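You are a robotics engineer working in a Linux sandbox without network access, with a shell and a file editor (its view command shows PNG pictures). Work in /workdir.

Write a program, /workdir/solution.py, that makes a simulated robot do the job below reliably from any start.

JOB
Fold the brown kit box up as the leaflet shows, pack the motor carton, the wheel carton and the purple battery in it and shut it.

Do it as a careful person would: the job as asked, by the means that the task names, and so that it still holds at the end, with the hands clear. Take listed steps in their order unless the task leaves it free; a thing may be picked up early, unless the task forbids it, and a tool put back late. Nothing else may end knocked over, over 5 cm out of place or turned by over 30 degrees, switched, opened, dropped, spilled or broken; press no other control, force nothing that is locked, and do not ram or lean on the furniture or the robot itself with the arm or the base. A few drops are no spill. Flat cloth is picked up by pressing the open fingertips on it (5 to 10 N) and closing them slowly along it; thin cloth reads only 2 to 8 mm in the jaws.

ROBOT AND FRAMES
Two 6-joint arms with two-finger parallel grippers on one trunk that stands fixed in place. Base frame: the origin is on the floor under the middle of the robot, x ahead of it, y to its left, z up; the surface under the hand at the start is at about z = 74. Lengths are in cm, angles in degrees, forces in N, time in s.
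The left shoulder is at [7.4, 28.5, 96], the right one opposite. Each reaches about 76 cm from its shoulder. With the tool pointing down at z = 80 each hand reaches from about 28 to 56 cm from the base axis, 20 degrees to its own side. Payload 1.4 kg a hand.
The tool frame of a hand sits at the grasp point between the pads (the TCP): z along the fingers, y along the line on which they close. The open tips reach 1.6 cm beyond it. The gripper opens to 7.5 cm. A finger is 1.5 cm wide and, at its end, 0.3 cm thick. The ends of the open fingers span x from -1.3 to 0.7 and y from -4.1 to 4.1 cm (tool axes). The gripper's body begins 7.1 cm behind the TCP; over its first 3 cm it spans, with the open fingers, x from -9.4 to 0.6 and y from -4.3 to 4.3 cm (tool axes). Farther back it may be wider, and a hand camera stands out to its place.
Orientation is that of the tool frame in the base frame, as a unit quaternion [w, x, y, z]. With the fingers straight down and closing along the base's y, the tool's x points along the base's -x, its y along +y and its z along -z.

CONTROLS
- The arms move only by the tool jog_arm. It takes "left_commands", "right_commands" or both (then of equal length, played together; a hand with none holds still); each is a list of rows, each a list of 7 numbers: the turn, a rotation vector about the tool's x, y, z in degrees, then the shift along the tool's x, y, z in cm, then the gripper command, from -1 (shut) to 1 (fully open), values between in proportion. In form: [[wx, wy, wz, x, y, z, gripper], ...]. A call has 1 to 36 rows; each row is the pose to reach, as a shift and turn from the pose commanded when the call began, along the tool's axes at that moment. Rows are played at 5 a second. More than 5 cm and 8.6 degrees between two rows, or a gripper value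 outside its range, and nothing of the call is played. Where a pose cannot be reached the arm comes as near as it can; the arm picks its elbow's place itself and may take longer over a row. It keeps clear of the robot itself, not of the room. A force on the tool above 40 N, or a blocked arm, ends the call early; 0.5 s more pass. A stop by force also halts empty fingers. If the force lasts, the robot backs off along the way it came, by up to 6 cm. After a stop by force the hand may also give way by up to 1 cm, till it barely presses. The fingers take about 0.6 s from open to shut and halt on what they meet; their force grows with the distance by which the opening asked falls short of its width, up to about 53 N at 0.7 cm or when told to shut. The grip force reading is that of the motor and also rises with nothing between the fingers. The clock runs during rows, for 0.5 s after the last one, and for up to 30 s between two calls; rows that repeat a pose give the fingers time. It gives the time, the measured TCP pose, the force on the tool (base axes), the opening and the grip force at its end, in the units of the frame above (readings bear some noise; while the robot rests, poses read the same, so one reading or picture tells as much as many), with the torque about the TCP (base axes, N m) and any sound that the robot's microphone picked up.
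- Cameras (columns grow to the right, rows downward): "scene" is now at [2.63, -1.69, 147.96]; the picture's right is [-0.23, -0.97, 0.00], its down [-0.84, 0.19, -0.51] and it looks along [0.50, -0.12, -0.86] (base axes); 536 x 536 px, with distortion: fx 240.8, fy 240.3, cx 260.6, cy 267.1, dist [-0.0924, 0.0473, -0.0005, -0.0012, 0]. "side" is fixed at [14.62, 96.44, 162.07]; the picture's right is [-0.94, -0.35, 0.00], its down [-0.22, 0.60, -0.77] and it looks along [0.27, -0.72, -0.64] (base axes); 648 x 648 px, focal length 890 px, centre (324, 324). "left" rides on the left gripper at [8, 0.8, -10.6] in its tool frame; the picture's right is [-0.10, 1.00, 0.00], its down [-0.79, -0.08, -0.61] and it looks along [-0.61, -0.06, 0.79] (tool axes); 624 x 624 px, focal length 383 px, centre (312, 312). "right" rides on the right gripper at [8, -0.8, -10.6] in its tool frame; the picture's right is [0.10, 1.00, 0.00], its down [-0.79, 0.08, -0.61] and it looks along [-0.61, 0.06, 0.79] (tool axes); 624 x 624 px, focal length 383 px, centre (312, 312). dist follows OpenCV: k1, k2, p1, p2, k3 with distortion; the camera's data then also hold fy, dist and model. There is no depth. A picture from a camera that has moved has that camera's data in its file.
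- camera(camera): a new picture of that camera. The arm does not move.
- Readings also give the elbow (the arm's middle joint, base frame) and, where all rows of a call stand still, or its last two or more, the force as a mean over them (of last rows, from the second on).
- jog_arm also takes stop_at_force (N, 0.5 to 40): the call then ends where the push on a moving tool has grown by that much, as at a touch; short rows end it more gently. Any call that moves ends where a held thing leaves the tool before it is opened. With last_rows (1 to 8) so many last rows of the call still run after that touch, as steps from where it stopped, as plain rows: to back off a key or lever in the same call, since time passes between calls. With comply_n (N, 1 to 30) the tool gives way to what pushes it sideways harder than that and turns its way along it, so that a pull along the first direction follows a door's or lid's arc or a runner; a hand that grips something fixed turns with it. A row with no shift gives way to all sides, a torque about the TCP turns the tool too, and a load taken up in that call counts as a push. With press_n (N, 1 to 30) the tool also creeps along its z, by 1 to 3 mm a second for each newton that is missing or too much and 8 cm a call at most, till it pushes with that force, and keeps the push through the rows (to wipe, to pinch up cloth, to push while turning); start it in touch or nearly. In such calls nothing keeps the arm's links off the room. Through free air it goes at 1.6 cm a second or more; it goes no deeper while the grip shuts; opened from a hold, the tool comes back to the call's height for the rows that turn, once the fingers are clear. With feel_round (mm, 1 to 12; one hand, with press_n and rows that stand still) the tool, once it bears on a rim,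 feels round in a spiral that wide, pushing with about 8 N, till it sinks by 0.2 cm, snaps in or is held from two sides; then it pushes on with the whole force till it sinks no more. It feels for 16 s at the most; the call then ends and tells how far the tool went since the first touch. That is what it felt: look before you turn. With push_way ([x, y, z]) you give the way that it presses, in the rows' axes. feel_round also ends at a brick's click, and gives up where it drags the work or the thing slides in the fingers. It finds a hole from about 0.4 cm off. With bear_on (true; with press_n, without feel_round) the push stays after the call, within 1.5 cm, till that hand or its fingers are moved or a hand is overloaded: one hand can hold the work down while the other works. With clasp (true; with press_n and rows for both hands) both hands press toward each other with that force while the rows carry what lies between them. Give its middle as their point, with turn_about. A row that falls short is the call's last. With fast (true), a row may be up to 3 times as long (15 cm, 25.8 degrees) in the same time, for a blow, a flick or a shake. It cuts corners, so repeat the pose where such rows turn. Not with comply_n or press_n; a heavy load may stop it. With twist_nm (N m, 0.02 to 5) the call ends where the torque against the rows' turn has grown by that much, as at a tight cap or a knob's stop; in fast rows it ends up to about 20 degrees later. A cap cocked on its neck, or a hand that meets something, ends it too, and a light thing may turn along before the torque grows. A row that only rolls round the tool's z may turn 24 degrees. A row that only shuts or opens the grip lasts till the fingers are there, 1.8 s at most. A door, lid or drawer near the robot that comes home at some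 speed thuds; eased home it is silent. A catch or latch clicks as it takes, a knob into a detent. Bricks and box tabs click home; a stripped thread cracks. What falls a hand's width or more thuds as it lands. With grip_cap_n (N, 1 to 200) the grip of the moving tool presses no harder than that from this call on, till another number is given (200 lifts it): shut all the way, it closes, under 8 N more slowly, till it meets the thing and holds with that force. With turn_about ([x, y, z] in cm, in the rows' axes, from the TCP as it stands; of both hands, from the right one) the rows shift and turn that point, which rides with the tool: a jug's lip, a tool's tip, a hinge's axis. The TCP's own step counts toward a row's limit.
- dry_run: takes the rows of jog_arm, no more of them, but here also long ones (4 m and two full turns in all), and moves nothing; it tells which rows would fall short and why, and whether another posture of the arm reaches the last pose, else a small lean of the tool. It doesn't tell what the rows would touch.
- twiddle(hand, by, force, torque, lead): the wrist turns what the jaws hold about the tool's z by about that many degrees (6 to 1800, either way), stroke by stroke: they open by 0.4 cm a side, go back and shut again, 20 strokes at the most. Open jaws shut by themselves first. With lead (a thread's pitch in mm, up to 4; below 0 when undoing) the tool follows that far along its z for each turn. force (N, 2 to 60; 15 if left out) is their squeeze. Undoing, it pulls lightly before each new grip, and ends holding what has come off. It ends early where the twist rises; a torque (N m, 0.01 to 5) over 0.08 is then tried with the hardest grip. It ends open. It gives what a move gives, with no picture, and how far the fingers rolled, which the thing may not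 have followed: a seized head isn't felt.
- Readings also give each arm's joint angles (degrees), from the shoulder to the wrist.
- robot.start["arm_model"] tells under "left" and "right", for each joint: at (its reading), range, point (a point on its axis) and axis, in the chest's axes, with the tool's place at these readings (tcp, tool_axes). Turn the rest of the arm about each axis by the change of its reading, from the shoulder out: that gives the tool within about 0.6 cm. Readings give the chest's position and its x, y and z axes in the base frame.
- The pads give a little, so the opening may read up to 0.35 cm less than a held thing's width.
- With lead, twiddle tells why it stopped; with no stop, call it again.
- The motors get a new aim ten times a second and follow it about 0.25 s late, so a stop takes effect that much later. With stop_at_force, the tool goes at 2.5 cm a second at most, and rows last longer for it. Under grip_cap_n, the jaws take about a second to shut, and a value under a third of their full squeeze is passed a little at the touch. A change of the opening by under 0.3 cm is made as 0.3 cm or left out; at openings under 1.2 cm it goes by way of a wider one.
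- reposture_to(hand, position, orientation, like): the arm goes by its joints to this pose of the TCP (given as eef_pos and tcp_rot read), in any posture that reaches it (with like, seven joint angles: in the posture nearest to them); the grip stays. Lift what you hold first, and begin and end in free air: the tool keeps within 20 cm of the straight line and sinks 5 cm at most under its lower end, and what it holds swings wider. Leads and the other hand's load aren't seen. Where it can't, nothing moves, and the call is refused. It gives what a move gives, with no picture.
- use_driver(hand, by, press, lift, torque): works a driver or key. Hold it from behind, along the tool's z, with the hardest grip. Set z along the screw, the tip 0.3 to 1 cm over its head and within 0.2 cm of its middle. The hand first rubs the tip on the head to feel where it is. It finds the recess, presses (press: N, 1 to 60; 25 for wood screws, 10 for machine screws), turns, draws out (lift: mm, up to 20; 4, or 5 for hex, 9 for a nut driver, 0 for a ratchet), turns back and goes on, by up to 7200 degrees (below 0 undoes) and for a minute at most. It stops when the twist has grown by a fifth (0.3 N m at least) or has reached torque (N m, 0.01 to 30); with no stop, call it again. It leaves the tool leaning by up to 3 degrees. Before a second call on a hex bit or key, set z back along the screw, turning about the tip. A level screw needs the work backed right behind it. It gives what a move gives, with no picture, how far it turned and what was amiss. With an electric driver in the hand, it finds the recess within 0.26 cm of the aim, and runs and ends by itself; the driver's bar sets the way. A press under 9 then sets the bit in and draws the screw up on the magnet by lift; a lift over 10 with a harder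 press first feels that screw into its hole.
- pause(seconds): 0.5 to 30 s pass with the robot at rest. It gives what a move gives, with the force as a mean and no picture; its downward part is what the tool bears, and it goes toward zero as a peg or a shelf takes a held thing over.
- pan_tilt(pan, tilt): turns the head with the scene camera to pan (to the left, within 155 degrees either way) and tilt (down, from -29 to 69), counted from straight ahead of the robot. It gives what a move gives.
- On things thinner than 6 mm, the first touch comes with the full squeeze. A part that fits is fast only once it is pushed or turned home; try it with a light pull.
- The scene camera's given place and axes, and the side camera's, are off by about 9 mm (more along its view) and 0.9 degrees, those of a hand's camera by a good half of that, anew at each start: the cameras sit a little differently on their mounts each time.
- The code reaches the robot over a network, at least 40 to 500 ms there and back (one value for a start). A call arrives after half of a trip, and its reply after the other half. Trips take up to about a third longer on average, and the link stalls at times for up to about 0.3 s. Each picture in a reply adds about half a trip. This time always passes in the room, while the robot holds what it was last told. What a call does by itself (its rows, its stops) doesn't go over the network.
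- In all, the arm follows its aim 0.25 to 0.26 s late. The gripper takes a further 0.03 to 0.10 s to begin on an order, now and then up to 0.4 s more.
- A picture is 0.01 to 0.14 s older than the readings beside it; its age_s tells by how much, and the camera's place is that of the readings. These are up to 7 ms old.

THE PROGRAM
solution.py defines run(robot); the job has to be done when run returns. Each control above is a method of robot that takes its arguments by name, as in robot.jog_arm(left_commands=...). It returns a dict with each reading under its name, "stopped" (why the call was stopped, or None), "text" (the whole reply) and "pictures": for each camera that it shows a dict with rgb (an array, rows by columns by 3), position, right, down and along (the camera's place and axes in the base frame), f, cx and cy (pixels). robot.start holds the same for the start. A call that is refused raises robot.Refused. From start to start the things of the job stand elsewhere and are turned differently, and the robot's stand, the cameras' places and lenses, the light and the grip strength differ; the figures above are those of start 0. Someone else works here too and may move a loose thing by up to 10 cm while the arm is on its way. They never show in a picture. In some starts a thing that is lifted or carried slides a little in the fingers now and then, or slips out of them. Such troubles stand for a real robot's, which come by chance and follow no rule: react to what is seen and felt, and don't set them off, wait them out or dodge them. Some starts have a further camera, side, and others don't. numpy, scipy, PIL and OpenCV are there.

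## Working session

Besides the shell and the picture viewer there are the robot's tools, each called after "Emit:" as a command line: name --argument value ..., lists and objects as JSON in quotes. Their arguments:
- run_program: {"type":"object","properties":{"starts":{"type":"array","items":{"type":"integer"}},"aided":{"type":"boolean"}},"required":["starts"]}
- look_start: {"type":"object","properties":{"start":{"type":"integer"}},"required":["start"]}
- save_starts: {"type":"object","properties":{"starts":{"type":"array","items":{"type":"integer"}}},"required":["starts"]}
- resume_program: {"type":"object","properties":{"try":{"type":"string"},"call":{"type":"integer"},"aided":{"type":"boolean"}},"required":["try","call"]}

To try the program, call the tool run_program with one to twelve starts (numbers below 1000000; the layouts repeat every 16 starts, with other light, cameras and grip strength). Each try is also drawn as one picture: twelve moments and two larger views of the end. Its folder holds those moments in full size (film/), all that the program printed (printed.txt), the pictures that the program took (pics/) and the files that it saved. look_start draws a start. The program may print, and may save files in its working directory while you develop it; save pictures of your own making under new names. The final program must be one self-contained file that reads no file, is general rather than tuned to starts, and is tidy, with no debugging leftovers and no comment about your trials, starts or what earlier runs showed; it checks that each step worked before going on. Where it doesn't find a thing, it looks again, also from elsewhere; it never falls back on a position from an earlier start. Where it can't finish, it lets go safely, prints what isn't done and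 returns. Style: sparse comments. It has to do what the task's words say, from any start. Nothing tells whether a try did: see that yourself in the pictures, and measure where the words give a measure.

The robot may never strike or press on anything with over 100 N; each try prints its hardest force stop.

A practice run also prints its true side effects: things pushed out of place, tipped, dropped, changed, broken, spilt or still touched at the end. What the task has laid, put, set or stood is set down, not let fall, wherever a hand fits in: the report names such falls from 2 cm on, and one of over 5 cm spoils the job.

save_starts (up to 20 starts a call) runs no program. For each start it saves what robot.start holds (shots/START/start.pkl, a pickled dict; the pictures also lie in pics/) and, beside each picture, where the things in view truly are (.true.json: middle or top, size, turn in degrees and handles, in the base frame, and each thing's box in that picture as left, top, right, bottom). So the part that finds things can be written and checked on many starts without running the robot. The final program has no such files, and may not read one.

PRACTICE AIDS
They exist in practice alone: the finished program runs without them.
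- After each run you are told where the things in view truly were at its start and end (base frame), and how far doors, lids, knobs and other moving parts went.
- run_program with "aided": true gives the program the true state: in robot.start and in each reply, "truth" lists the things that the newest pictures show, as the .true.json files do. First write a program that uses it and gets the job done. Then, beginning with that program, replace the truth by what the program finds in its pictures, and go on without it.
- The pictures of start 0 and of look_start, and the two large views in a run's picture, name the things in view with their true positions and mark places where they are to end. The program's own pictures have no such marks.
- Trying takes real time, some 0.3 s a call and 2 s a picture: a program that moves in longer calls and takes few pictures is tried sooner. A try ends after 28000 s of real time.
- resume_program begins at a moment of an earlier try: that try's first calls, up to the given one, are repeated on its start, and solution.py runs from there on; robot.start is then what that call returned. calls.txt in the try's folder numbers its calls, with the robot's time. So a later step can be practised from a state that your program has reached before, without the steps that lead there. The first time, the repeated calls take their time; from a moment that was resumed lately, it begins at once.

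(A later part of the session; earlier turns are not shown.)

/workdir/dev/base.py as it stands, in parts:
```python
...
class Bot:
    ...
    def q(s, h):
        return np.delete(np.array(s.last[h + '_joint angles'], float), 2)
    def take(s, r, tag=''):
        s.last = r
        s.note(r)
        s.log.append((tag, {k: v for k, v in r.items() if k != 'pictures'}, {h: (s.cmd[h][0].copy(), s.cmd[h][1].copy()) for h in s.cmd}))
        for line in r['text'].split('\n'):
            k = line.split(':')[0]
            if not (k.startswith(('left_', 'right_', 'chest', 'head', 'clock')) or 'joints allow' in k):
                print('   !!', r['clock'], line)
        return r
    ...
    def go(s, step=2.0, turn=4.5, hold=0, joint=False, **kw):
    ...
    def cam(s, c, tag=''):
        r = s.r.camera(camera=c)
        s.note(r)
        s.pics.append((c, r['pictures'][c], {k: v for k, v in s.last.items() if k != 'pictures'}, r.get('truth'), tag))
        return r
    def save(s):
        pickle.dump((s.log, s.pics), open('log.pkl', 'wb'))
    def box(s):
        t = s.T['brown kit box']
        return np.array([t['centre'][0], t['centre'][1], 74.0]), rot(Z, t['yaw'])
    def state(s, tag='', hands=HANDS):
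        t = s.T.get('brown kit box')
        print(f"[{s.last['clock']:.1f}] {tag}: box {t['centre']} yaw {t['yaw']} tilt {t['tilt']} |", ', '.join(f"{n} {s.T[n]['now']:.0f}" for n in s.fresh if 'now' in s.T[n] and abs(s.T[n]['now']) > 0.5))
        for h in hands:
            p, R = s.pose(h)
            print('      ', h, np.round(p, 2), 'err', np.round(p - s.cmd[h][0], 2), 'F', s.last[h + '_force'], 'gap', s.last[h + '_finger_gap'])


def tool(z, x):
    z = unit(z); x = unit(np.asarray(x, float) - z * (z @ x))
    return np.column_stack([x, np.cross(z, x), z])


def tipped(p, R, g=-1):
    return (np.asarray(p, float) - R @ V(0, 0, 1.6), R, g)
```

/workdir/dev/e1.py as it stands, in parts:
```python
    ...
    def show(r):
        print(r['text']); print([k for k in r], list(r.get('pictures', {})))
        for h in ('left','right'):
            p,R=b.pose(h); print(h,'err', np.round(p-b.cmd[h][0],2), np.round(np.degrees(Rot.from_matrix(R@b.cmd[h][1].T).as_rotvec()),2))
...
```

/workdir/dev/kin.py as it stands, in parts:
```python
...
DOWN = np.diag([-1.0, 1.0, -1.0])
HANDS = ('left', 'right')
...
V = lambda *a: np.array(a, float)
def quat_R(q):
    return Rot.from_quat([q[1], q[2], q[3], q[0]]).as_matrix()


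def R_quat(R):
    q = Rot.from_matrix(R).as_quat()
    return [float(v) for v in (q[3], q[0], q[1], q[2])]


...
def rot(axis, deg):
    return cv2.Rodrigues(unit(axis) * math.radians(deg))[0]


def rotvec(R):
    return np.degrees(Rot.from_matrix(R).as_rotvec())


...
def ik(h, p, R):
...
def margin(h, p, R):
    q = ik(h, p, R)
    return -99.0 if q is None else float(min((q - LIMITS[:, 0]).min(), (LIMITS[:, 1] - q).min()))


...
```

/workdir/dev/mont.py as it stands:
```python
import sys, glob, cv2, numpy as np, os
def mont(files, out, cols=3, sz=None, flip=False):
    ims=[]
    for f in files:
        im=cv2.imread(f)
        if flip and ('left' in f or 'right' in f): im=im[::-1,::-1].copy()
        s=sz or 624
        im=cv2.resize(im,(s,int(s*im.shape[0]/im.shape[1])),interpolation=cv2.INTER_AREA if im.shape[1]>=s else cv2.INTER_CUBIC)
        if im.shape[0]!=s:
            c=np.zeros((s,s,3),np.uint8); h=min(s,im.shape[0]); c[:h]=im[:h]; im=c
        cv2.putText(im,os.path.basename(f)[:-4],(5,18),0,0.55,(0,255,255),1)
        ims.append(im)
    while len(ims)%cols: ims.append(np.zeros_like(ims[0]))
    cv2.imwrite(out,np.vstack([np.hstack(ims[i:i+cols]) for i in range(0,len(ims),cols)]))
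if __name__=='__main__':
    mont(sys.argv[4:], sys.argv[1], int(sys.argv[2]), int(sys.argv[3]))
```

```bash
cd /workdir; R=$(ls -d runs/* | tail -1); cat $R/printed.txt; python3 dev/mont.py tmp/a.png 4 480 $(ls $R/pics/*.png | grep -v /000_)
```

```text
[8.7] above: box [47.5, 4.8, 74.1] yaw 3.0 tilt 0 | 
       left [29.46  8.34 76.82] err [-0.22  0.47 -0.31] F [-1.3, 0.0, 2.6] gap 0.0
       right [46.18 -0.88 77.29] err [-0.19  0.02 -0.12] F [0.6, -0.5, 2.3] gap 0.0
[9.7] z 1: box [47.5, 4.8, 74.1] yaw 3.0 tilt 0 | 
       right [46.21 -0.83 76.4 ] err [-0.16  0.07 -0.01] F [0.9, 0.0, 2.8] gap 0.0
[10.6] z 0.5: box [47.5, 4.8, 74.1] yaw 3.0 tilt 0 | 
       right [46.25 -0.81 75.91] err [-0.12  0.09  0.  ] F [-0.1, 1.2, 2.0] gap 0.0
[11.6] z 0: box [47.5, 4.8, 74.1] yaw 3.0 tilt 0 | 
       right [46.28 -0.78 75.87] err [-0.09  0.12  0.46] F [-0.5, 0.8, 4.2] gap 0.0
[12.7] z -0.5: box [47.6, 4.9, 74.1] yaw 3.0 tilt 0 | 
       right [46.34 -0.68 75.85] err [-0.03  0.22  0.94] F [-0.8, -0.5, 7.1] gap 0.0
[13.6] z -1: box [47.7, 5.1, 74.1] yaw 3.0 tilt 0 | 
       right [46.46 -0.53 75.83] err [0.09 0.37 1.42] F [-1.6, -2.3, 7.6] gap 0.0
[14.6] z -1.5: box [47.7, 5.2, 74.1] yaw 3.0 tilt 0 | 
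       right [46.55 -0.43 75.76] err [0.18 0.47 1.85] F [-3.0, -3.0, 10.4] gap 0.0
   !! 15.4 left hand out of reach, approached as far as the arm can: row 1 (row 1: the arm would meet the robot's body; short by 0.8 cm and 0.0 degrees)
STOP None
[15.4] z 1: box [47.7, 5.2, 74.1] yaw 3.0 tilt 0 | 
       left [29.52  8.29 76.78] err [0. 0. 0.] F [-1.5, -0.1, 3.0] gap 0.0
   !! 16.3 left hand out of reach, approached as far as the arm can: row 1 (row 1: the arm would meet the robot's body; short by 1.7 cm and 2.0 degrees)
STOP None
[16.3] z 0.5: box [47.7, 5.2, 74.1] yaw 3.0 tilt 0 | 
       left [29.51  8.34 76.65] err [0. 0. 0.] F [-1.1, 0.6, 2.7] gap 0.0
   !! 17.1 left hand out of reach, approached as far as the arm can: row 1 (row 1: the arm would meet the robot's body; short by 2.0 cm and 3.0 degrees)
STOP None
[17.1] z 0: box [47.7, 5.2, 74.1] yaw 3.0 tilt 0 | 
       left [29.51  8.34 76.65] err [0. 0. 0.] F [-0.5, 0.7, 2.3] gap 0.0
   !! 17.9 left hand out of reach, approached as far as the arm can: row 1 (row 1: the arm would meet the robot's body; short by 1.4 cm and 2.0 degrees)
STOP None
[17.9] z -0.5: box [47.7, 5.2, 74.1] yaw 3.0 tilt 0 | 
       left [29.51  8.34 76.65] err [0. 0. 0.] F [-2.0, 0.6, 3.1] gap 0.0
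   !! 19.0 left hand out of reach, approached as far as the arm can: row 1 (row 1: the arm would meet the robot's body; short by 0.6 cm and 0.0 degrees)
STOP None
[19.0] u -15: box [47.7, 5.2, 74.1] yaw 3.0 tilt 0 | 
       left [29.55  8.41 76.5 ] err [0. 0. 0.] F [-3.1, 0.7, 6.4] gap 0.0
   !! 20.8 stops so far: 1, the hardest at 40 N
   !! 20.8 stopped in row 6 (left hand): the force on the tool passed its limit at 40 N (the readings are from after the stop); the commanded pose is now the measured one
STOP stopped in row 6 (left hand): the force on the tool passed its limit at 40 N (the readings are from after the stop); the commanded pose is now the measured one
[20.8] u -14: box [47.8, 5.3, 74.1] yaw 3.0 tilt 0 | 
       left [30.61  7.79 76.77] err [0. 0. 0.] F [0.1, -0.6, 0.9] gap 0.0
   !! 23.1 stops so far: 2, the hardest at 40 N
   !! 23.1 stopped in row 8 (left hand): the force on the tool passed its limit at 40 N (the readings are from after the stop); the commanded pose is now the measured one
STOP stopped in row 8 (left hand): the force on the tool passed its limit at 40 N (the readings are from after the stop); the commanded pose is now the measured one
[23.1] u -13.3: box [47.8, 5.3, 74.1] yaw 3.0 tilt 0 | 
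       left [31.36  7.51 76.64] err [0. 0. 0.] F [-0.2, -1.2, 0.4] gap 0.0
   !! 25.1 stops so far: 2, the hardest at 40 N
[25.1] a 0: box [47.8, 5.3, 74.1] yaw 3.0 tilt 0 | 
       left [32.12  7.38 76.47] err [-0.91 -0.67  1.34] F [-12.2, 3.3, 12.4] gap 0.0
   !! 26.1 stops so far: 2, the hardest at 40 N
[26.1] a 10: box [48.4, 5.3, 74.1] yaw 3.0 tilt 0 | 
       left [32.94  7.46 76.66] err [-0.15 -0.59  0.83] F [-4.4, -2.0, 3.0] gap 0.0
   !! 27.2 stops so far: 2, the hardest at 40 N
[27.2] a 20: box [48.8, 5.4, 74.2] yaw 2.0 tilt 0 | 
       left [33.47  7.69 76.73] err [ 0.2  -0.37  0.23] F [-1.5, 0.1, -2.0] gap 0.0
   !! 28.6 stops so far: 2, the hardest at 40 N
[28.6] a 35: box [49.3, 5.6, 74.2] yaw 1.0 tilt 0 | 
       left [34.16  8.13 76.94] err [ 0.08  0.03 -0.26] F [-1.1, -0.5, -4.1] gap 0.0
   !! 29.8 stops so far: 2, the hardest at 40 N
[29.8] a 50: box [49.3, 5.6, 74.2] yaw 1.0 tilt 0 | 
       left [34.75  8.31 77.63] err [ 0.04  0.17 -0.26] F [0.3, -0.4, -3.9] gap 0.0
   !! 31.2 stops so far: 2, the hardest at 40 N
[31.2] a 70: box [49.3, 5.6, 74.2] yaw 1.0 tilt 0 | 
       left [35.79  8.27 78.25] err [-0.    0.08 -0.26] F [-0.5, 0.5, -4.5] gap 0.0
   !! 32.6 stops so far: 2, the hardest at 40 N
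[32.6] a 90: box [49.3, 5.6, 74.2] yaw 1.0 tilt 0 | 
       left [36.95  8.53 78.45] err [-0.07  0.27 -0.28] F [-3.0, 2.4, 3.1] gap 0.0
   !! 33.7 stops so far: 2, the hardest at 40 N
   !! 34.9 stops so far: 2, the hardest at 40 N
[34.9] a 90: box [49.3, 5.6, 74.2] yaw 1.0 tilt 0 | 
       left [37.01  8.49 78.73] err [-0.01  0.23 -0.3 ] F [-1.5, -0.3, -3.3] gap 0.0
   !! 35.7 stops so far: 2, the hardest at 40 N
   !! 37.7 stops so far: 2, the hardest at 40 N
[37.7] released: box [49.3, 5.6, 74.1] yaw 1.0 tilt 0 | 
   !! 43.3 stops so far: 2, the hardest at 40 N
[43.3] after 5 s: box [49.3, 5.6, 74.1] yaw 1.0 tilt 0 | 
   !! 45.3 stops so far: 2, the hardest at 40 N
   !! 46.9 stops so far: 2, the hardest at 40 N
[46.9] a 110: box [49.3, 5.6, 74.1] yaw 1.0 tilt 0 | 
       left [38.36  8.37 78.61] err [ 0.11  0.05 -0.2 ] F [-3.2, 2.3, 2.6] gap 0.0
   !! 47.9 stops so far: 2, the hardest at 40 N
   !! 49.9 stops so far: 2, the hardest at 40 N
[49.9] released: box [49.3, 5.6, 74.1] yaw 1.0 tilt 0 | 
   !! 55.5 stops so far: 2, the hardest at 40 N
[55.5] after 5 s: box [49.3, 5.6, 74.1] yaw 1.0 tilt 0 | 
   !! 57.5 stops so far: 2, the hardest at 40 N
   !! 59.7 stops so far: 2, the hardest at 40 N
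[59.7] a 130: box [49.3, 5.6, 74.1] yaw 1.0 tilt 0 | 
       left [39.41  8.48 77.86] err [ 0.08  0.1  -0.33] F [-3.8, 2.9, 3.2] gap 0.0
   !! 60.9 stops so far: 2, the hardest at 40 N
   !! 62.9 stops so far: 2, the hardest at 40 N
[62.9] released: box [49.3, 5.6, 74.2] yaw 1.0 tilt 0 | 
   !! 68.5 stops so far: 2, the hardest at 40 N
[68.5] after 5 s: box [49.3, 5.6, 74.1] yaw 1.0 tilt 0 | 
   !! 70.5 stops so far: 2, the hardest at 40 N
   !! 73.1 stops so far: 2, the hardest at 40 N
[73.1] a 150: box [49.3, 5.6, 74.1] yaw 1.0 tilt 0 | 
       left [40.16  8.44 77.02] err [ 0.02  0.02 -0.21] F [-3.6, 1.9, 3.3] gap 0.0
   !! 74.5 stops so far: 2, the hardest at 40 N
   !! 76.5 stops so far: 2, the hardest at 40 N
[76.5] released: box [49.3, 5.6, 74.1] yaw 1.0 tilt 0 | 
   !! 82.1 stops so far: 2, the hardest at 40 N
[82.1] after 5 s: box [49.3, 5.6, 74.1] yaw 1.0 tilt 0 | 
   !! 112.7 stops so far: 2, the hardest at 40 N
[112.7] after 30 s: box [49.3, 5.6, 74.1] yaw 1.0 tilt 0 | 
```

View /workdir/tmp/a.png

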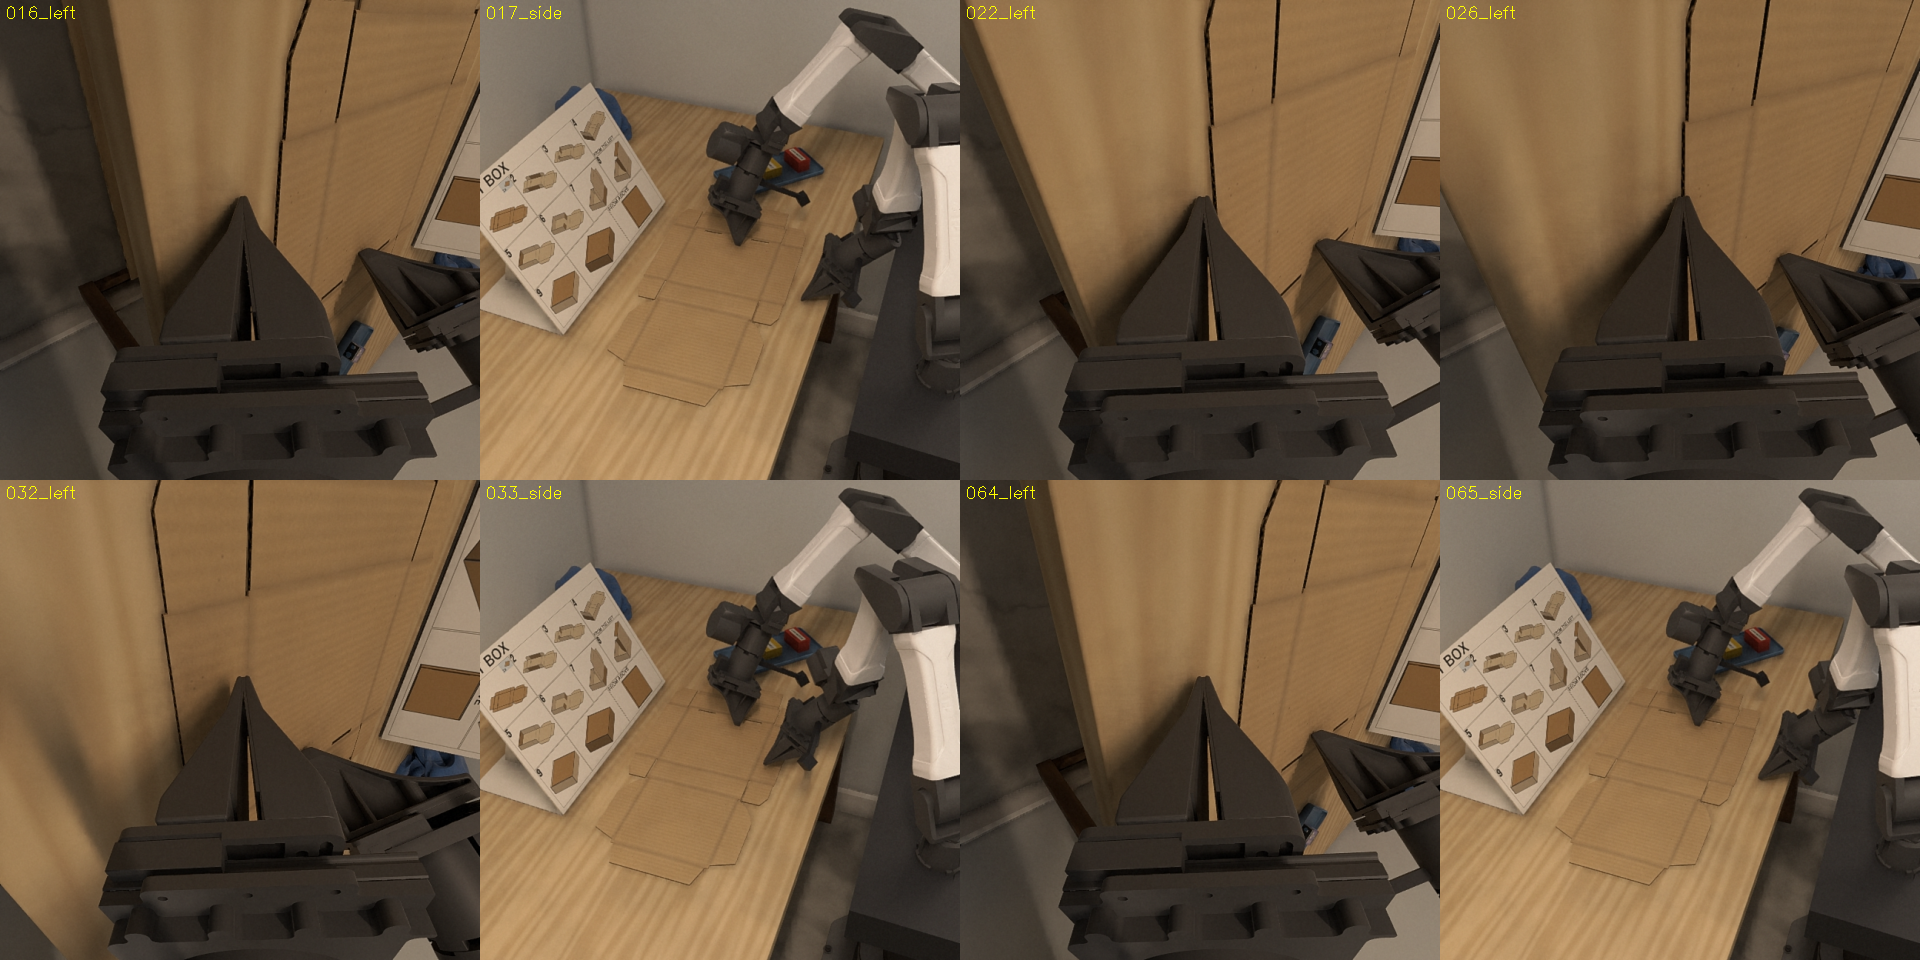

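```bash
cd /workdir; python3 - <<'EOF'
s=open('dev/base.py').read()
s=s.replace("or 'joints allow' in k)","or 'joints allow' in k or 'so far' in k)")
s="""
import builtins
_out = open('out.txt', 'w')
def print(*a):
    builtins.print(*a, file=_out, flush=True)
"""+s
open('dev/base.py','w').write(s)
EOF
cat > dev/geo.py <<'EOF'
import numpy as np, cv2
def project(c, P):
    d=np.atleast_2d(P)-c['position']; R=np.array([c['right'],c['down'],c['along']]); q=d@R.T
    x=q[:,:2]/q[:,2:]
    if 'dist' in c:
        k1,k2,p1,p2,k3=c['dist']; r2=(x**2).sum(1,keepdims=True); a,b=x[:,:1],x[:,1:]
        x=x*(1+k1*r2+k2*r2**2+k3*r2**3)+np.hstack([2*p1*a*b+p2*(r2+2*a*a),p1*(r2+2*b*b)+2*p2*a*b])
    return x*[c['f'],c.get('fy',c['f'])]+[c['cx'],c['cy']]
def ray(c, uv):
    uv=np.atleast_2d(np.array(uv,float))
    K=np.array([[c['f'],0,c['cx']],[0,c.get('fy',c['f']),c['cy']],[0,0,1]])
    x=cv2.undistortPoints(uv[:,None],K,np.array(c.get('dist',np.zeros(5)),float))[:,0]
    return np.c_[x,np.ones(len(x))]@np.array([c['right'],c['down'],c['along']])
def onplane(c, uv, z):
    d=ray(c,uv); return c['position']+d*((z-c['position'][2])/d[:,2:])
def ortho(c, x0,x1,y0,y1,z,k):
    xs=np.arange(x1,x0,-1/k); ys=np.arange(y1,y0,-1/k)
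    P=np.stack([*np.meshgrid(xs,ys,indexing='ij'),np.full((len(xs),len(ys)),z)],-1)
    uv=project(c,P.reshape(-1,3)).reshape(len(xs),len(ys),2).astype(np.float32)
    uv[((P-c['position'])@c['along'])<=0]=-1
    return cv2.remap(c['rgb'],uv[...,0],uv[...,1],cv2.INTER_CUBIC)
EOF
python3 - <<'EOF'
import sys; sys.path.insert(0,'/workdir/dev')
from geo import *; import pickle
np.set_printoptions(precision=1,suppress=True)
d=pickle.load(open('/workdir/shots/8/start.pkl','rb'))
c=d['pictures']['side']
Pl=np.array([[x,y,z] for x in(-16,16) for y in (-40,40) for z in (82,89.5)])
ims=[]
for s in (2,8,13):
    c=pickle.load(open(f'/workdir/shots/{s}/start.pkl','rb'))['pictures']['side']; im=c['rgb'].copy()
    for x in (12,14,16):
      for z in (82,86,90):
        for y in (-40,40):
            u=project(c,np.array([x,y,z],float))[0]; cv2.circle(im,(int(u[0]),int(u[1])),2,(255,0,0) if z==90 else (0,255,0),-1)
    ims.append(im)
cv2.imwrite('/workdir/tmp/a.png',np.hstack(ims)[:400,:,::-1])
EOF
```

```text
(no output)
```

View /workdir/tmp/a.png

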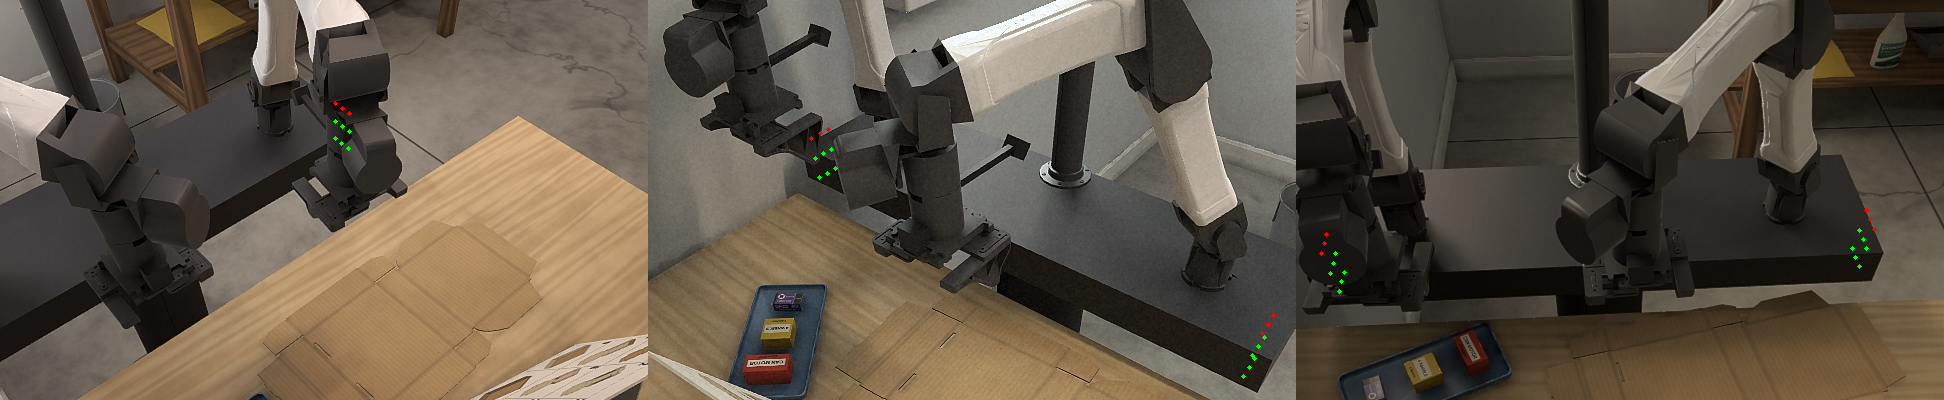

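```bash
cd /workdir; cat > dev/e5.py <<'EOF'
def run(robot):
    b = Bot(robot)
    try: exp(b)
    finally: b.save()
def exp(b):
    o, B = b.box()
    P = lambda u, v, w: o + B @ V(u, v, w)
    RL = B @ tool(V(-0.25, 0, -1), Y)
    RR = B @ tool(V(0.1, 0.35, -1), -X - 0.5 * Y)
    def L(u, w, R=RL):
        return (P(u, 4, w) - R @ V(0, 3.75 * np.sign(R[0, 1]), 1.6), R, 1)
    b.go(left=L(16, 12), right=tipped(P(-3, -6, 10), RR), joint=True)
    b.go(left=L(15.5, 2), right=tipped(P(-3, -6, 2), RR), hold=1)
    b.go(right=tipped(P(-3, -6, -2), RR), hold=1, step=0.7); b.state(f'hold', ['right'])
    for z in (0.5, 0, -0.5):
        b.go(left=L(15.5, z), hold=1); b.state(f'z {z}', ['left'])
    b.cam('left')
    for u in (14.5, 14, 13.5, 13):
        b.go(left=L(u, -0.3), hold=1, step=0.5); b.state(f'u {u}', ['left'])
    b.cam('left')
    r = 3.9
    for a in (5, 12, 20, 35, 50, 70, 90):
        b.go(left=L(9.15 + r * np.cos(np.radians(a)), r * np.sin(np.radians(a))), step=0.4); b.state(f'a {a}', ['left'])
        if a in (12, 90): b.cam('left')
    b.cam('side')
    if b.T['right side']['now'] < 40: return
    for a in (90, 110, 130, 150):
        b.go(left=L(9.3, 3.6), step=1)
        b.go(left=L(9.15 + r * np.cos(np.radians(a)), r * np.sin(np.radians(a))+0.3), step=0.5, hold=2); b.state(f'a {a}', [])
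        b.go(left=L(9.3, 3.6), step=1)
        b.go(left=L(15, 3), step=1); b.state('released', [])
        b.take(b.r.pause(seconds=5)); b.state('after 5 s', [])
    b.take(b.r.pause(seconds=30)); b.state('after 30 s', [])
    b.cam('left'); b.cam('side')
EOF
cat dev/kin.py dev/base.py dev/e5.py > solution.py
cat > show.sh <<'EOF'
#!/bin/bash
# show.sh [cols] [size]: output and pictures of the newest run
R=${RUN:-$(ls -d runs/* | tail -1)}; echo $R; cat $R/out.txt 2>/dev/null | cut -c1-260; tail -5 $R/printed.txt | cut -c1-300
F=$(ls $R/pics/*.png | grep -v /000_); [ -n "$F" ] && python3 dev/mont.py tmp/a.png ${1:-4} ${2:-480} $F
EOF
chmod +x show.sh
```

```text
(no output)
```

Emit:
run_program --starts '[8]' --aided true

```text
start 8: the program crashed; ended at 0 s after 0 calls; force stops 0; side effects: none; picture: runs/006_start8/film.png
truly, at the start (base frame, cm): brown kit box middle [34.3, 9.9, 74.1], turned 4.0 degrees; motor carton middle [51.2, -14.2, 75.9], turned -49.0 degrees; brown kit box inside top [34.3, 10.0, 74.3], turned 4.0 degrees; wheel carton middle [45.4, -18.9, 75.6], turned -49.0 degrees; purple battery middle [39.5, -23.6, 75.2], turned -54.0 degrees; brown kit box front wall middle [35.0, -1.2, 74.1], turned to -0.0 degrees (shut 90.0, open 0.0); brown kit box left side middle [22.7, 9.1, 74.1], turned to 0.0 degrees (shut 90.0, open 0.0); brown kit box back wall middle [33.6, 20.9, 74.1], turned to -0.0 degrees (shut 90.0, open 0.0); brown kit box wall top middle [35.2, -3.9, 74.1], turned to -0.0 degrees (shut 90.0, open 0.0); brown kit box right side middle [45.8, 10.6, 74.1], turned to 0.0 degrees (shut 90.0, open 0.0); brown kit box left front ear middle [23.5, -2.1, 74.1], turned to -0.0 degrees (shut 90.0, open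 0.0); brown kit box inner wall middle [35.3, -6.6, 74.1], turned to 0.0 degrees (shut 90.0, open 0.0); brown kit box left back ear middle [22.0, 20.1, 74.1], turned to 0.0 degrees (shut 90.0, open 0.0); brown kit box right front ear middle [46.5, -0.6, 74.1], turned to -0.0 degrees (shut 90.0, open 0.0); brown kit box right back ear middle [45.1, 21.6, 74.1], turned to 0.0 degrees (shut 90.0, open 0.0); blue parts tray middle [45.4, -18.9, 74.6], turned -51.0 degrees
truly, at the end (base frame, cm): brown kit box middle [34.3, 9.9, 74.1], turned 4.0 degrees; motor carton middle [51.2, -14.2, 75.9], turned -49.0 degrees; brown kit box inside top [34.3, 10.0, 74.3], turned 4.0 degrees; wheel carton middle [45.4, -18.9, 75.6], turned -49.0 degrees; purple battery middle [39.5, -23.6, 75.2], turned -54.0 degrees; brown kit box front wall middle [35.0, -1.2, 74.1], turned to -0.0 degrees (shut 90.0, open 0.0); brown kit box left side middle [22.7, 9.1, 74.1], turned to 0.0 degrees (shut 90.0, open 0.0); brown kit box back wall middle [33.6, 20.9, 74.1], turned to -0.0 degrees (shut 90.0, open 0.0); brown kit box wall top middle [35.2, -3.9, 74.1], turned to -0.0 degrees (shut 90.0, open 0.0); brown kit box right side middle [45.8, 10.6, 74.1], turned to 0.0 degrees (shut 90.0, open 0.0); brown kit box left front ear middle [23.5, -2.1, 74.1], turned to -0.0 degrees (shut 90.0, open 0.0); brown kit box inner wall middle [35.3, -6.6, 74.1], turned to 0.0 degrees (shut 90.0, open 0.0); brown kit box left back ear middle [22.0, 20.1, 74.1], turned to 0.0 degrees (shut 90.0, open 0.0); brown kit box right front ear middle [46.5, -0.6, 74.1], turned to -0.0 degrees (shut 90.0, open 0.0); brown kit box right back ear middle [45.1, 21.6, 74.1], turned to 0.0 degrees (shut 90.0, open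 0.0); blue parts tray middle [45.4, -18.9, 74.6], turned -51.0 degrees
truly, parts that move: brown kit box front wall turns from 90 (shut) to 0 (open) degrees: -0 at the start, -0 to -0 on the way, -0 at the end; brown kit box left side turns from 90 (shut) to 0 (open) degrees: 0 at the start, 0 to 0 on the way, 0 at the end; brown kit box back wall turns from 90 (shut) to 0 (open) degrees: -0 at the start, -0 to -0 on the way, -0 at the end; brown kit box wall top turns from 90 (shut) to 0 (open) degrees: -0 at the start, -0 to -0 on the way, -0 at the end; brown kit box right side turns from 90 (shut) to 0 (open) degrees: 0 at the start, 0 to 0 on the way, 0 at the end; brown kit box left front ear turns from 90 (shut) to 0 (open) degrees: -0 at the start, -0 to -0 on the way, -0 at the end; brown kit box inner wall turns from 90 (shut) to 0 (open) degrees: 0 at the start, 0 to 0 on the way, 0 at the end; brown kit box left back ear turns from 90 (shut) to 0 (open) degrees: 0 at the start, 0 to 0 on the way, 0 at the end
Traceback (most recent call last):
  File "solution.py", line 199, in run
    try: exp(b)
         ~~~^^^
  File "solution.py", line 208, in exp
    b.go(left=L(16, 12), right=tipped(P(-3, -6, 10), RR), joint=True)
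    ~~~~^^^^^^^^^^^^^^^^^^^^^^^^^^^^^^^^^^^^^^^^^^^^^^^^^^^^^^^^^^^^^
  File "solution.py", line 143, in go
    return s.play(path, **kw)
           ~~~~~~^^^^^^^^^^^^
  File "solution.py", line 153, in play
    raise RuntimeError(f'unreachable {h} {p} {q}')
RuntimeError: unreachable left [40.15220132 11.00208776 93.0344388 ] [ 29.52460341  45.46264681  53.82316959  87.09989953  86.91721778
 -15.76245845]
```

```bash
cd /workdir; ./show.sh
```

```text
runs/006_start8
           ~~~~~~^^^^^^^^^^^^
  File "solution.py", line 153, in play
    raise RuntimeError(f'unreachable {h} {p} {q}')
RuntimeError: unreachable left [40.15220132 11.00208776 93.0344388 ] [ 29.52460341  45.46264681  53.82316959  87.09989953  86.91721778
 -15.76245845]
```

View /workdir/tmp/a.png

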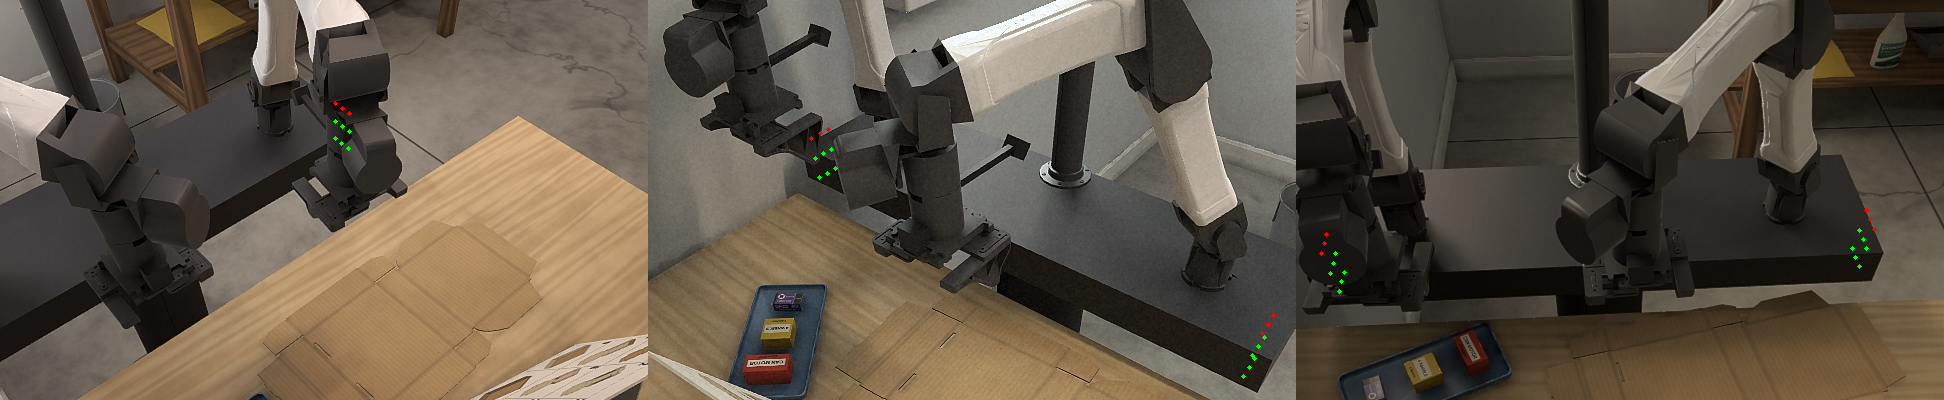

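```bash
cd /workdir; cat > dev/mock.py <<'EOF'
import sys, json, glob, os, runpy
sys.path.insert(0,'/workdir/dev')
from kin import *
class Mock:
    class Refused(Exception): pass
    def __init__(s, n):
        s.start=pickle.load(open(f'/workdir/shots/{n}/start.pkl','rb'))
        T={}
        for f in glob.glob(f'/workdir/shots/{n}/pics/*.true.json'):
            for t in json.load(open(f))['things']: T[t['name']]=t
        s.start['truth']=list(T.values())
        s.cur=dict(s.start); s.P={h:(np.array(s.start[h+'_eef_pos']),quat_R(s.start[h+'_tcp_rot'])) for h in HANDS}
    def jog_arm(s, left_commands=None, right_commands=None, **kw):
        r=dict(s.cur)
        for h,rows in (('left',left_commands),('right',right_commands)):
            if rows is None: continue
            assert 1<=len(rows)<=36
            p0,R0=s.P[h]; pp,Rp=p0,R0
            for row in rows:
                R=R0@Rot.from_rotvec(np.radians(row[:3])).as_matrix(); p=p0+R0@row[3:6]
                assert np.linalg.norm(p-pp)<=5 and np.linalg.norm(rotvec(R.T@Rp))<=8.6, ('row too long',np.linalg.norm(p-pp),np.linalg.norm(rotvec(R.T@Rp)))
                pp,Rp=p,R
            s.P[h]=(p,R); q=ik(h,p,R)
            r[h+'_eef_pos']=list(p); r[h+'_tcp_rot']=R_quat(R); r[h+'_joint angles']=list(np.insert(q,2,0)); r[h+'_finger_gap']=(rows[-1][6]+1)*3.75
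            n=len(rows)
        r['clock']+=n*0.2+0.7; r['text']='clock: 0'; s.cur=r
        return r
    def camera(s,camera): return s.start
    def pause(s,seconds): return s.cur
    def pan_tilt(s,**k): return s.cur
if __name__=='__main__':
    os.chdir('/workdir/tmp')
    m=Mock(int(sys.argv[1])); runpy.run_path('/workdir/solution.py')['run'](m); print('mock ok', m.cur['clock'])
EOF
python3 - <<'EOF'
import sys; sys.path.insert(0,'/workdir/dev')
from kin import *
print('tip radius from arm base -> range of outward tilt (deg; negative = fingers toward the robot); roll 0 / roll 90')
for z in (74,80,88):
  for roll in (0,90):
    out=[]
    for r in (20,25,30,35,40,45,50,55,60,65,70):
        ok=[t for t in range(-80,91,2) if margin('left',*(lambda R:(V(6+r,30,z)-R@V(0,0,1.6),R))(rot(Y,-t)@rot(Z,roll)@DOWN))>3]
        out.append(f'{r}:[{ok[0]},{ok[-1]}]' if ok else f'{r}:-')
    print(z,roll,' '.join(out))
EOF
sed -i 's/RL = B @ tool(V(-0.25, 0, -1), Y)/RL = B @ tool(V(-0.15, -0.15, -1), Y)/; s/left=L(16, 12)/left=L(13, 8)/' dev/e5.py; cat dev/kin.py dev/base.py dev/e5.py > solution.py; python3 dev/mock.py 8 2>&1 | tail -3
```

```text
tip radius from arm base -> range of outward tilt (deg; negative = fingers toward the robot); roll 0 / roll 90
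74 0 20:[-56,28] 25:[-46,40] 30:[-36,54] 35:[-28,58] 40:[-18,64] 45:[-8,70] 50:[4,74] 55:[14,80] 60:[26,86] 65:[36,90] 70:[50,90]
74 90 20:[-58,20] 25:[-50,32] 30:[-40,48] 35:[-32,54] 40:[-24,58] 45:[-16,64] 50:[-6,70] 55:[4,78] 60:[16,86] 65:[28,90] 70:[42,90]
80 0 20:[-52,34] 25:[-42,44] 30:[-32,54] 35:[-24,66] 40:[-14,70] 45:[-6,74] 50:[4,80] 55:[16,84] 60:[26,90] 65:[38,90] 70:[50,90]
80 90 20:[-52,26] 25:[-42,36] 30:[-34,46] 35:[-28,60] 40:[-20,64] 45:[-12,70] 50:[-4,74] 55:[6,80] 60:[18,88] 65:[30,90] 70:[42,90]
88 0 20:[-36,56] 25:[-28,58] 30:[-22,64] 35:[-14,74] 40:[-6,80] 45:[0,84] 50:[10,86] 55:[20,90] 60:[32,90] 65:[42,90] 70:[54,90]
88 90 20:[-34,46] 25:[-28,48] 30:[-24,56] 35:[-18,68] 40:[-12,74] 45:[-6,78] 50:[2,82] 55:[12,88] 60:[22,90] 65:[32,90] 70:[44,90]
mock ok 27.100000000000005
```

Emit:
run_program --starts '[8]' --aided true

```text
start 8: the program ran to its end; ended at 25 s after 22 calls; force stops 0; side effects: kit box is still touched; picture: runs/007_start8/film.png
truly, at the start (base frame, cm): brown kit box middle [34.3, 9.9, 74.1], turned 4.0 degrees; motor carton middle [51.2, -14.2, 75.9], turned -49.0 degrees; brown kit box inside top [34.3, 10.0, 74.3], turned 4.0 degrees; wheel carton middle [45.4, -18.9, 75.6], turned -49.0 degrees; purple battery middle [39.5, -23.6, 75.2], turned -54.0 degrees; brown kit box front wall middle [35.0, -1.2, 74.1], turned to -0.0 degrees (shut 90.0, open 0.0); brown kit box left side middle [22.7, 9.1, 74.1], turned to 0.0 degrees (shut 90.0, open 0.0); brown kit box back wall middle [33.6, 20.9, 74.1], turned to -0.0 degrees (shut 90.0, open 0.0); brown kit box wall top middle [35.2, -3.9, 74.1], turned to -0.0 degrees (shut 90.0, open 0.0); brown kit box right side middle [45.8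, 10.6, 74.1], turned to 0.0 degrees (shut 90.0, open 0.0); brown kit box left front ear middle [23.5, -2.1, 74.1], turned to -0.0 degrees (shut 90.0, open 0.0); brown kit box inner wall middle [35.3, -6.6, 74.1], turned to 0.0 degrees (shut 90.0, open 0.0); brown kit box left back ear middle [22.0, 20.1, 74.1], turned to 0.0 degrees (shut 90.0, open 0.0); brown kit box right front ear middle [46.5, -0.6, 74.1], turned to -0.0 degrees (shut 90.0, open 0.0); brown kit box right back ear middle [45.1, 21.6, 74.1], turned to 0.0 degrees (shut 90.0, open 0.0); blue parts tray middle [45.4, -18.9, 74.6], turned -51.0 degrees
truly, at the end (base frame, cm): brown kit box middle [34.1, 10.0, 74.1], turned 5.0 degrees; motor carton middle [51.2, -14.2, 75.9], turned -49.0 degrees; brown kit box inside top [34.1, 10.2, 74.3], turned 5.0 degrees; wheel carton middle [45.4, -18.9, 75.6], turned -49.0 degrees; purple battery middle [39.5, -23.6, 75.2], turned -54.0 degrees; brown kit box front wall middle [35.0, -1.0, 74.1], turned to 0.0 degrees (shut 90.0, open 0.0); brown kit box right side middle [45.7, 10.9, 74.2], turned to 0.9 degrees (shut 90.0, open 0.0); brown kit box wall top middle [35.2, -3.7, 74.2], turned to -0.0 degrees (shut 90.0, open 0.0); brown kit box right back ear middle [44.8, 21.9, 74.2], turned to -0.0 degrees (shut 90.0, open 0.0); brown kit box inner wall middle [35.4, -6.4, 74.2], turned to -0.0 degrees (shut 90.0, open 0.0); brown kit box left front ear middle [23.5, -2.1, 74.2], turned to 0.0 degrees (shut 90.0, open 0.0); brown kit box back wall middle [33.3, 21.1, 74.1], turned to 0.0 degrees (shut 90.0, open 0.0); brown kit box left side middle [22.6, 9.1, 74.1], turned to 0.0 degrees (shut 90.0, open 0.0); brown kit box right front ear middle [46.5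, -0.3, 74.2], turned to 0.0 degrees (shut 90.0, open 0.0); brown kit box right lid wing middle [42.9, 32.7, 74.2], turned to 0.0 degrees (shut 90.0, open 0.0); box leaflet middle [61.4, 16.4, 87.3], turned -87.0 degrees
truly, parts that move: brown kit box front wall turns from 90 (shut) to 0 (open) degrees: -0 at the start, -0 to -0 on the way, 0 at the end; brown kit box left side turns from 90 (shut) to 0 (open) degrees: 0 at the start, 0 to 0 on the way, 0 at the end; brown kit box back wall turns from 90 (shut) to 0 (open) degrees: -0 at the start, -0 to -0 on the way, 0 at the end; brown kit box wall top turns from 90 (shut) to 0 (open) degrees: -0 at the start, -0 to -0 on the way, -0 at the end; brown kit box right side turns from 90 (shut) to 0 (open) degrees: 0 at the start, 0 to 3.5 on the way, 0.9 at the end; brown kit box left front ear turns from 90 (shut) to 0 (open) degrees: -0 at the start, -0 to -0 on the way, 0 at the end; brown kit box inner wall turns from 90 (shut) to 0 (open) degrees: 0 at the start, 0 to 0 on the way, -0 at the end; brown kit box left back ear turns from 90 (shut) to 0 (open) degrees: 0 at the start, 0 to 0 on the way, 0 at the end
```

```bash
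cd /workdir; ./show.sh
```

```text
runs/007_start8
[9.3] hold: box [34.3, 9.9, 74.1] yaw 4.0 tilt 0 | 
       right [31.48  3.39 76.2 ] err [-0.13  0.22  2.7 ] F [-1.5, -5.2, 18.5] gap 0.0
[10.3] z 0.5: box [34.3, 9.9, 74.1] yaw 4.0 tilt 0 | 
       left [45.9  15.09 76.47] err [-0.1   0.13 -0.15] F [-0.2, -0.7, 3.8] gap 7.49
[11.3] z 0: box [34.3, 9.9, 74.1] yaw 4.0 tilt 0 | 
       left [45.94 15.06 76.4 ] err [-0.06  0.1   0.28] F [-0.6, -0.8, 5.3] gap 7.49
[12.3] z -0.5: box [34.3, 9.9, 74.1] yaw 4.0 tilt 0 | 
       left [45.97 15.04 76.36] err [-0.03  0.08  0.74] F [-1.1, -0.1, 6.5] gap 7.49
[13.9] u 14.5: box [34.3, 9.9, 74.1] yaw 4.0 tilt 0 | 
       left [45.75 14.73 76.5 ] err [ 0.75 -0.16  0.68] F [6.6, -0.4, 2.1] gap 7.49
[15.1] u 14: box [34.3, 9.9, 74.1] yaw 4.0 tilt 0 | 
       left [45.64 14.71 76.48] err [ 1.13 -0.15  0.66] F [7.6, -1.1, 1.7] gap 7.49
[16.3] u 13.5: box [34.3, 9.9, 74.1] yaw 4.0 tilt 0 | 
       left [45.57 14.69 76.45] err [ 1.56 -0.13  0.63] F [8.2, -0.6, 1.0] gap 7.49
[17.6] u 13: box [34.3, 9.9, 74.1] yaw 4.0 tilt 0 | 
       left [45.52 14.68 76.39] err [ 2.01 -0.11  0.57] F [8.6, -0.7, 1.0] gap 7.49
[18.7] a 5: box [34.3, 9.9, 74.1] yaw 4.0 tilt 0 | 
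       left [44.05 14.65 76.62] err [ 0.51 -0.14  0.16] F [-0.6, 0.7, -2.8] gap 7.49
[19.7] a 12: box [34.3, 9.9, 74.1] yaw 4.0 tilt 0 | 
       left [44.08 14.65 76.69] err [ 0.61 -0.14 -0.24] F [2.9, 0.5, -3.2] gap 7.49
[20.9] a 20: box [34.2, 10.0, 74.1] yaw 4.0 tilt 0 | right side 4
       left [43.92 14.77 76.95] err [ 0.6  -0.01 -0.51] F [9.4, -1.2, -3.7] gap 7.49
[22.1] a 35: box [34.1, 10.0, 74.1] yaw 5.0 tilt 0 | right side 1
       left [42.26 15.   77.72] err [-0.59  0.26 -0.64] F [4.6, -0.8, -2.7] gap 7.49
   !! 22.9 left hand out of reach, approached as far as the arm can: row 1 (row 1: the arm would meet the other arm; short by 0.4 cm and 0.0 degrees)
STOP None
[22.9] a 50: box [34.1, 10.0, 74.1] yaw 5.0 tilt 0 | right side 1
       left [42.21 15.   77.77] err [0. 0. 0.] F [4.7, -1.4, -1.9] gap 7.49
   !! 23.7 left hand out of reach, approached as far as the arm can: row 1 (row 1: the arm would meet the other arm; short by 1.1 cm and 1.0 degrees)
STOP None
[23.7] a 70: box [34.1, 10.0, 74.1] yaw 5.0 tilt 0 | right side 1
       left [42.21 14.99 77.78] err [0. 0. 0.] F [5.0, -0.8, -2.5] gap 7.49
   !! 24.6 left hand out of reach, approached as far as the arm can: row 1 (row 1: the arm would meet the other arm; short by 0.8 cm and 1.0 degrees)
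STOP None
[24.6] a 90: box [34.1, 10.0, 74.1] yaw 5.0 tilt 0 | right side 1
       left [42.2  14.99 77.78] err [0. 0. 0.] F [4.4, -0.7, -2.1] gap 7.49
```

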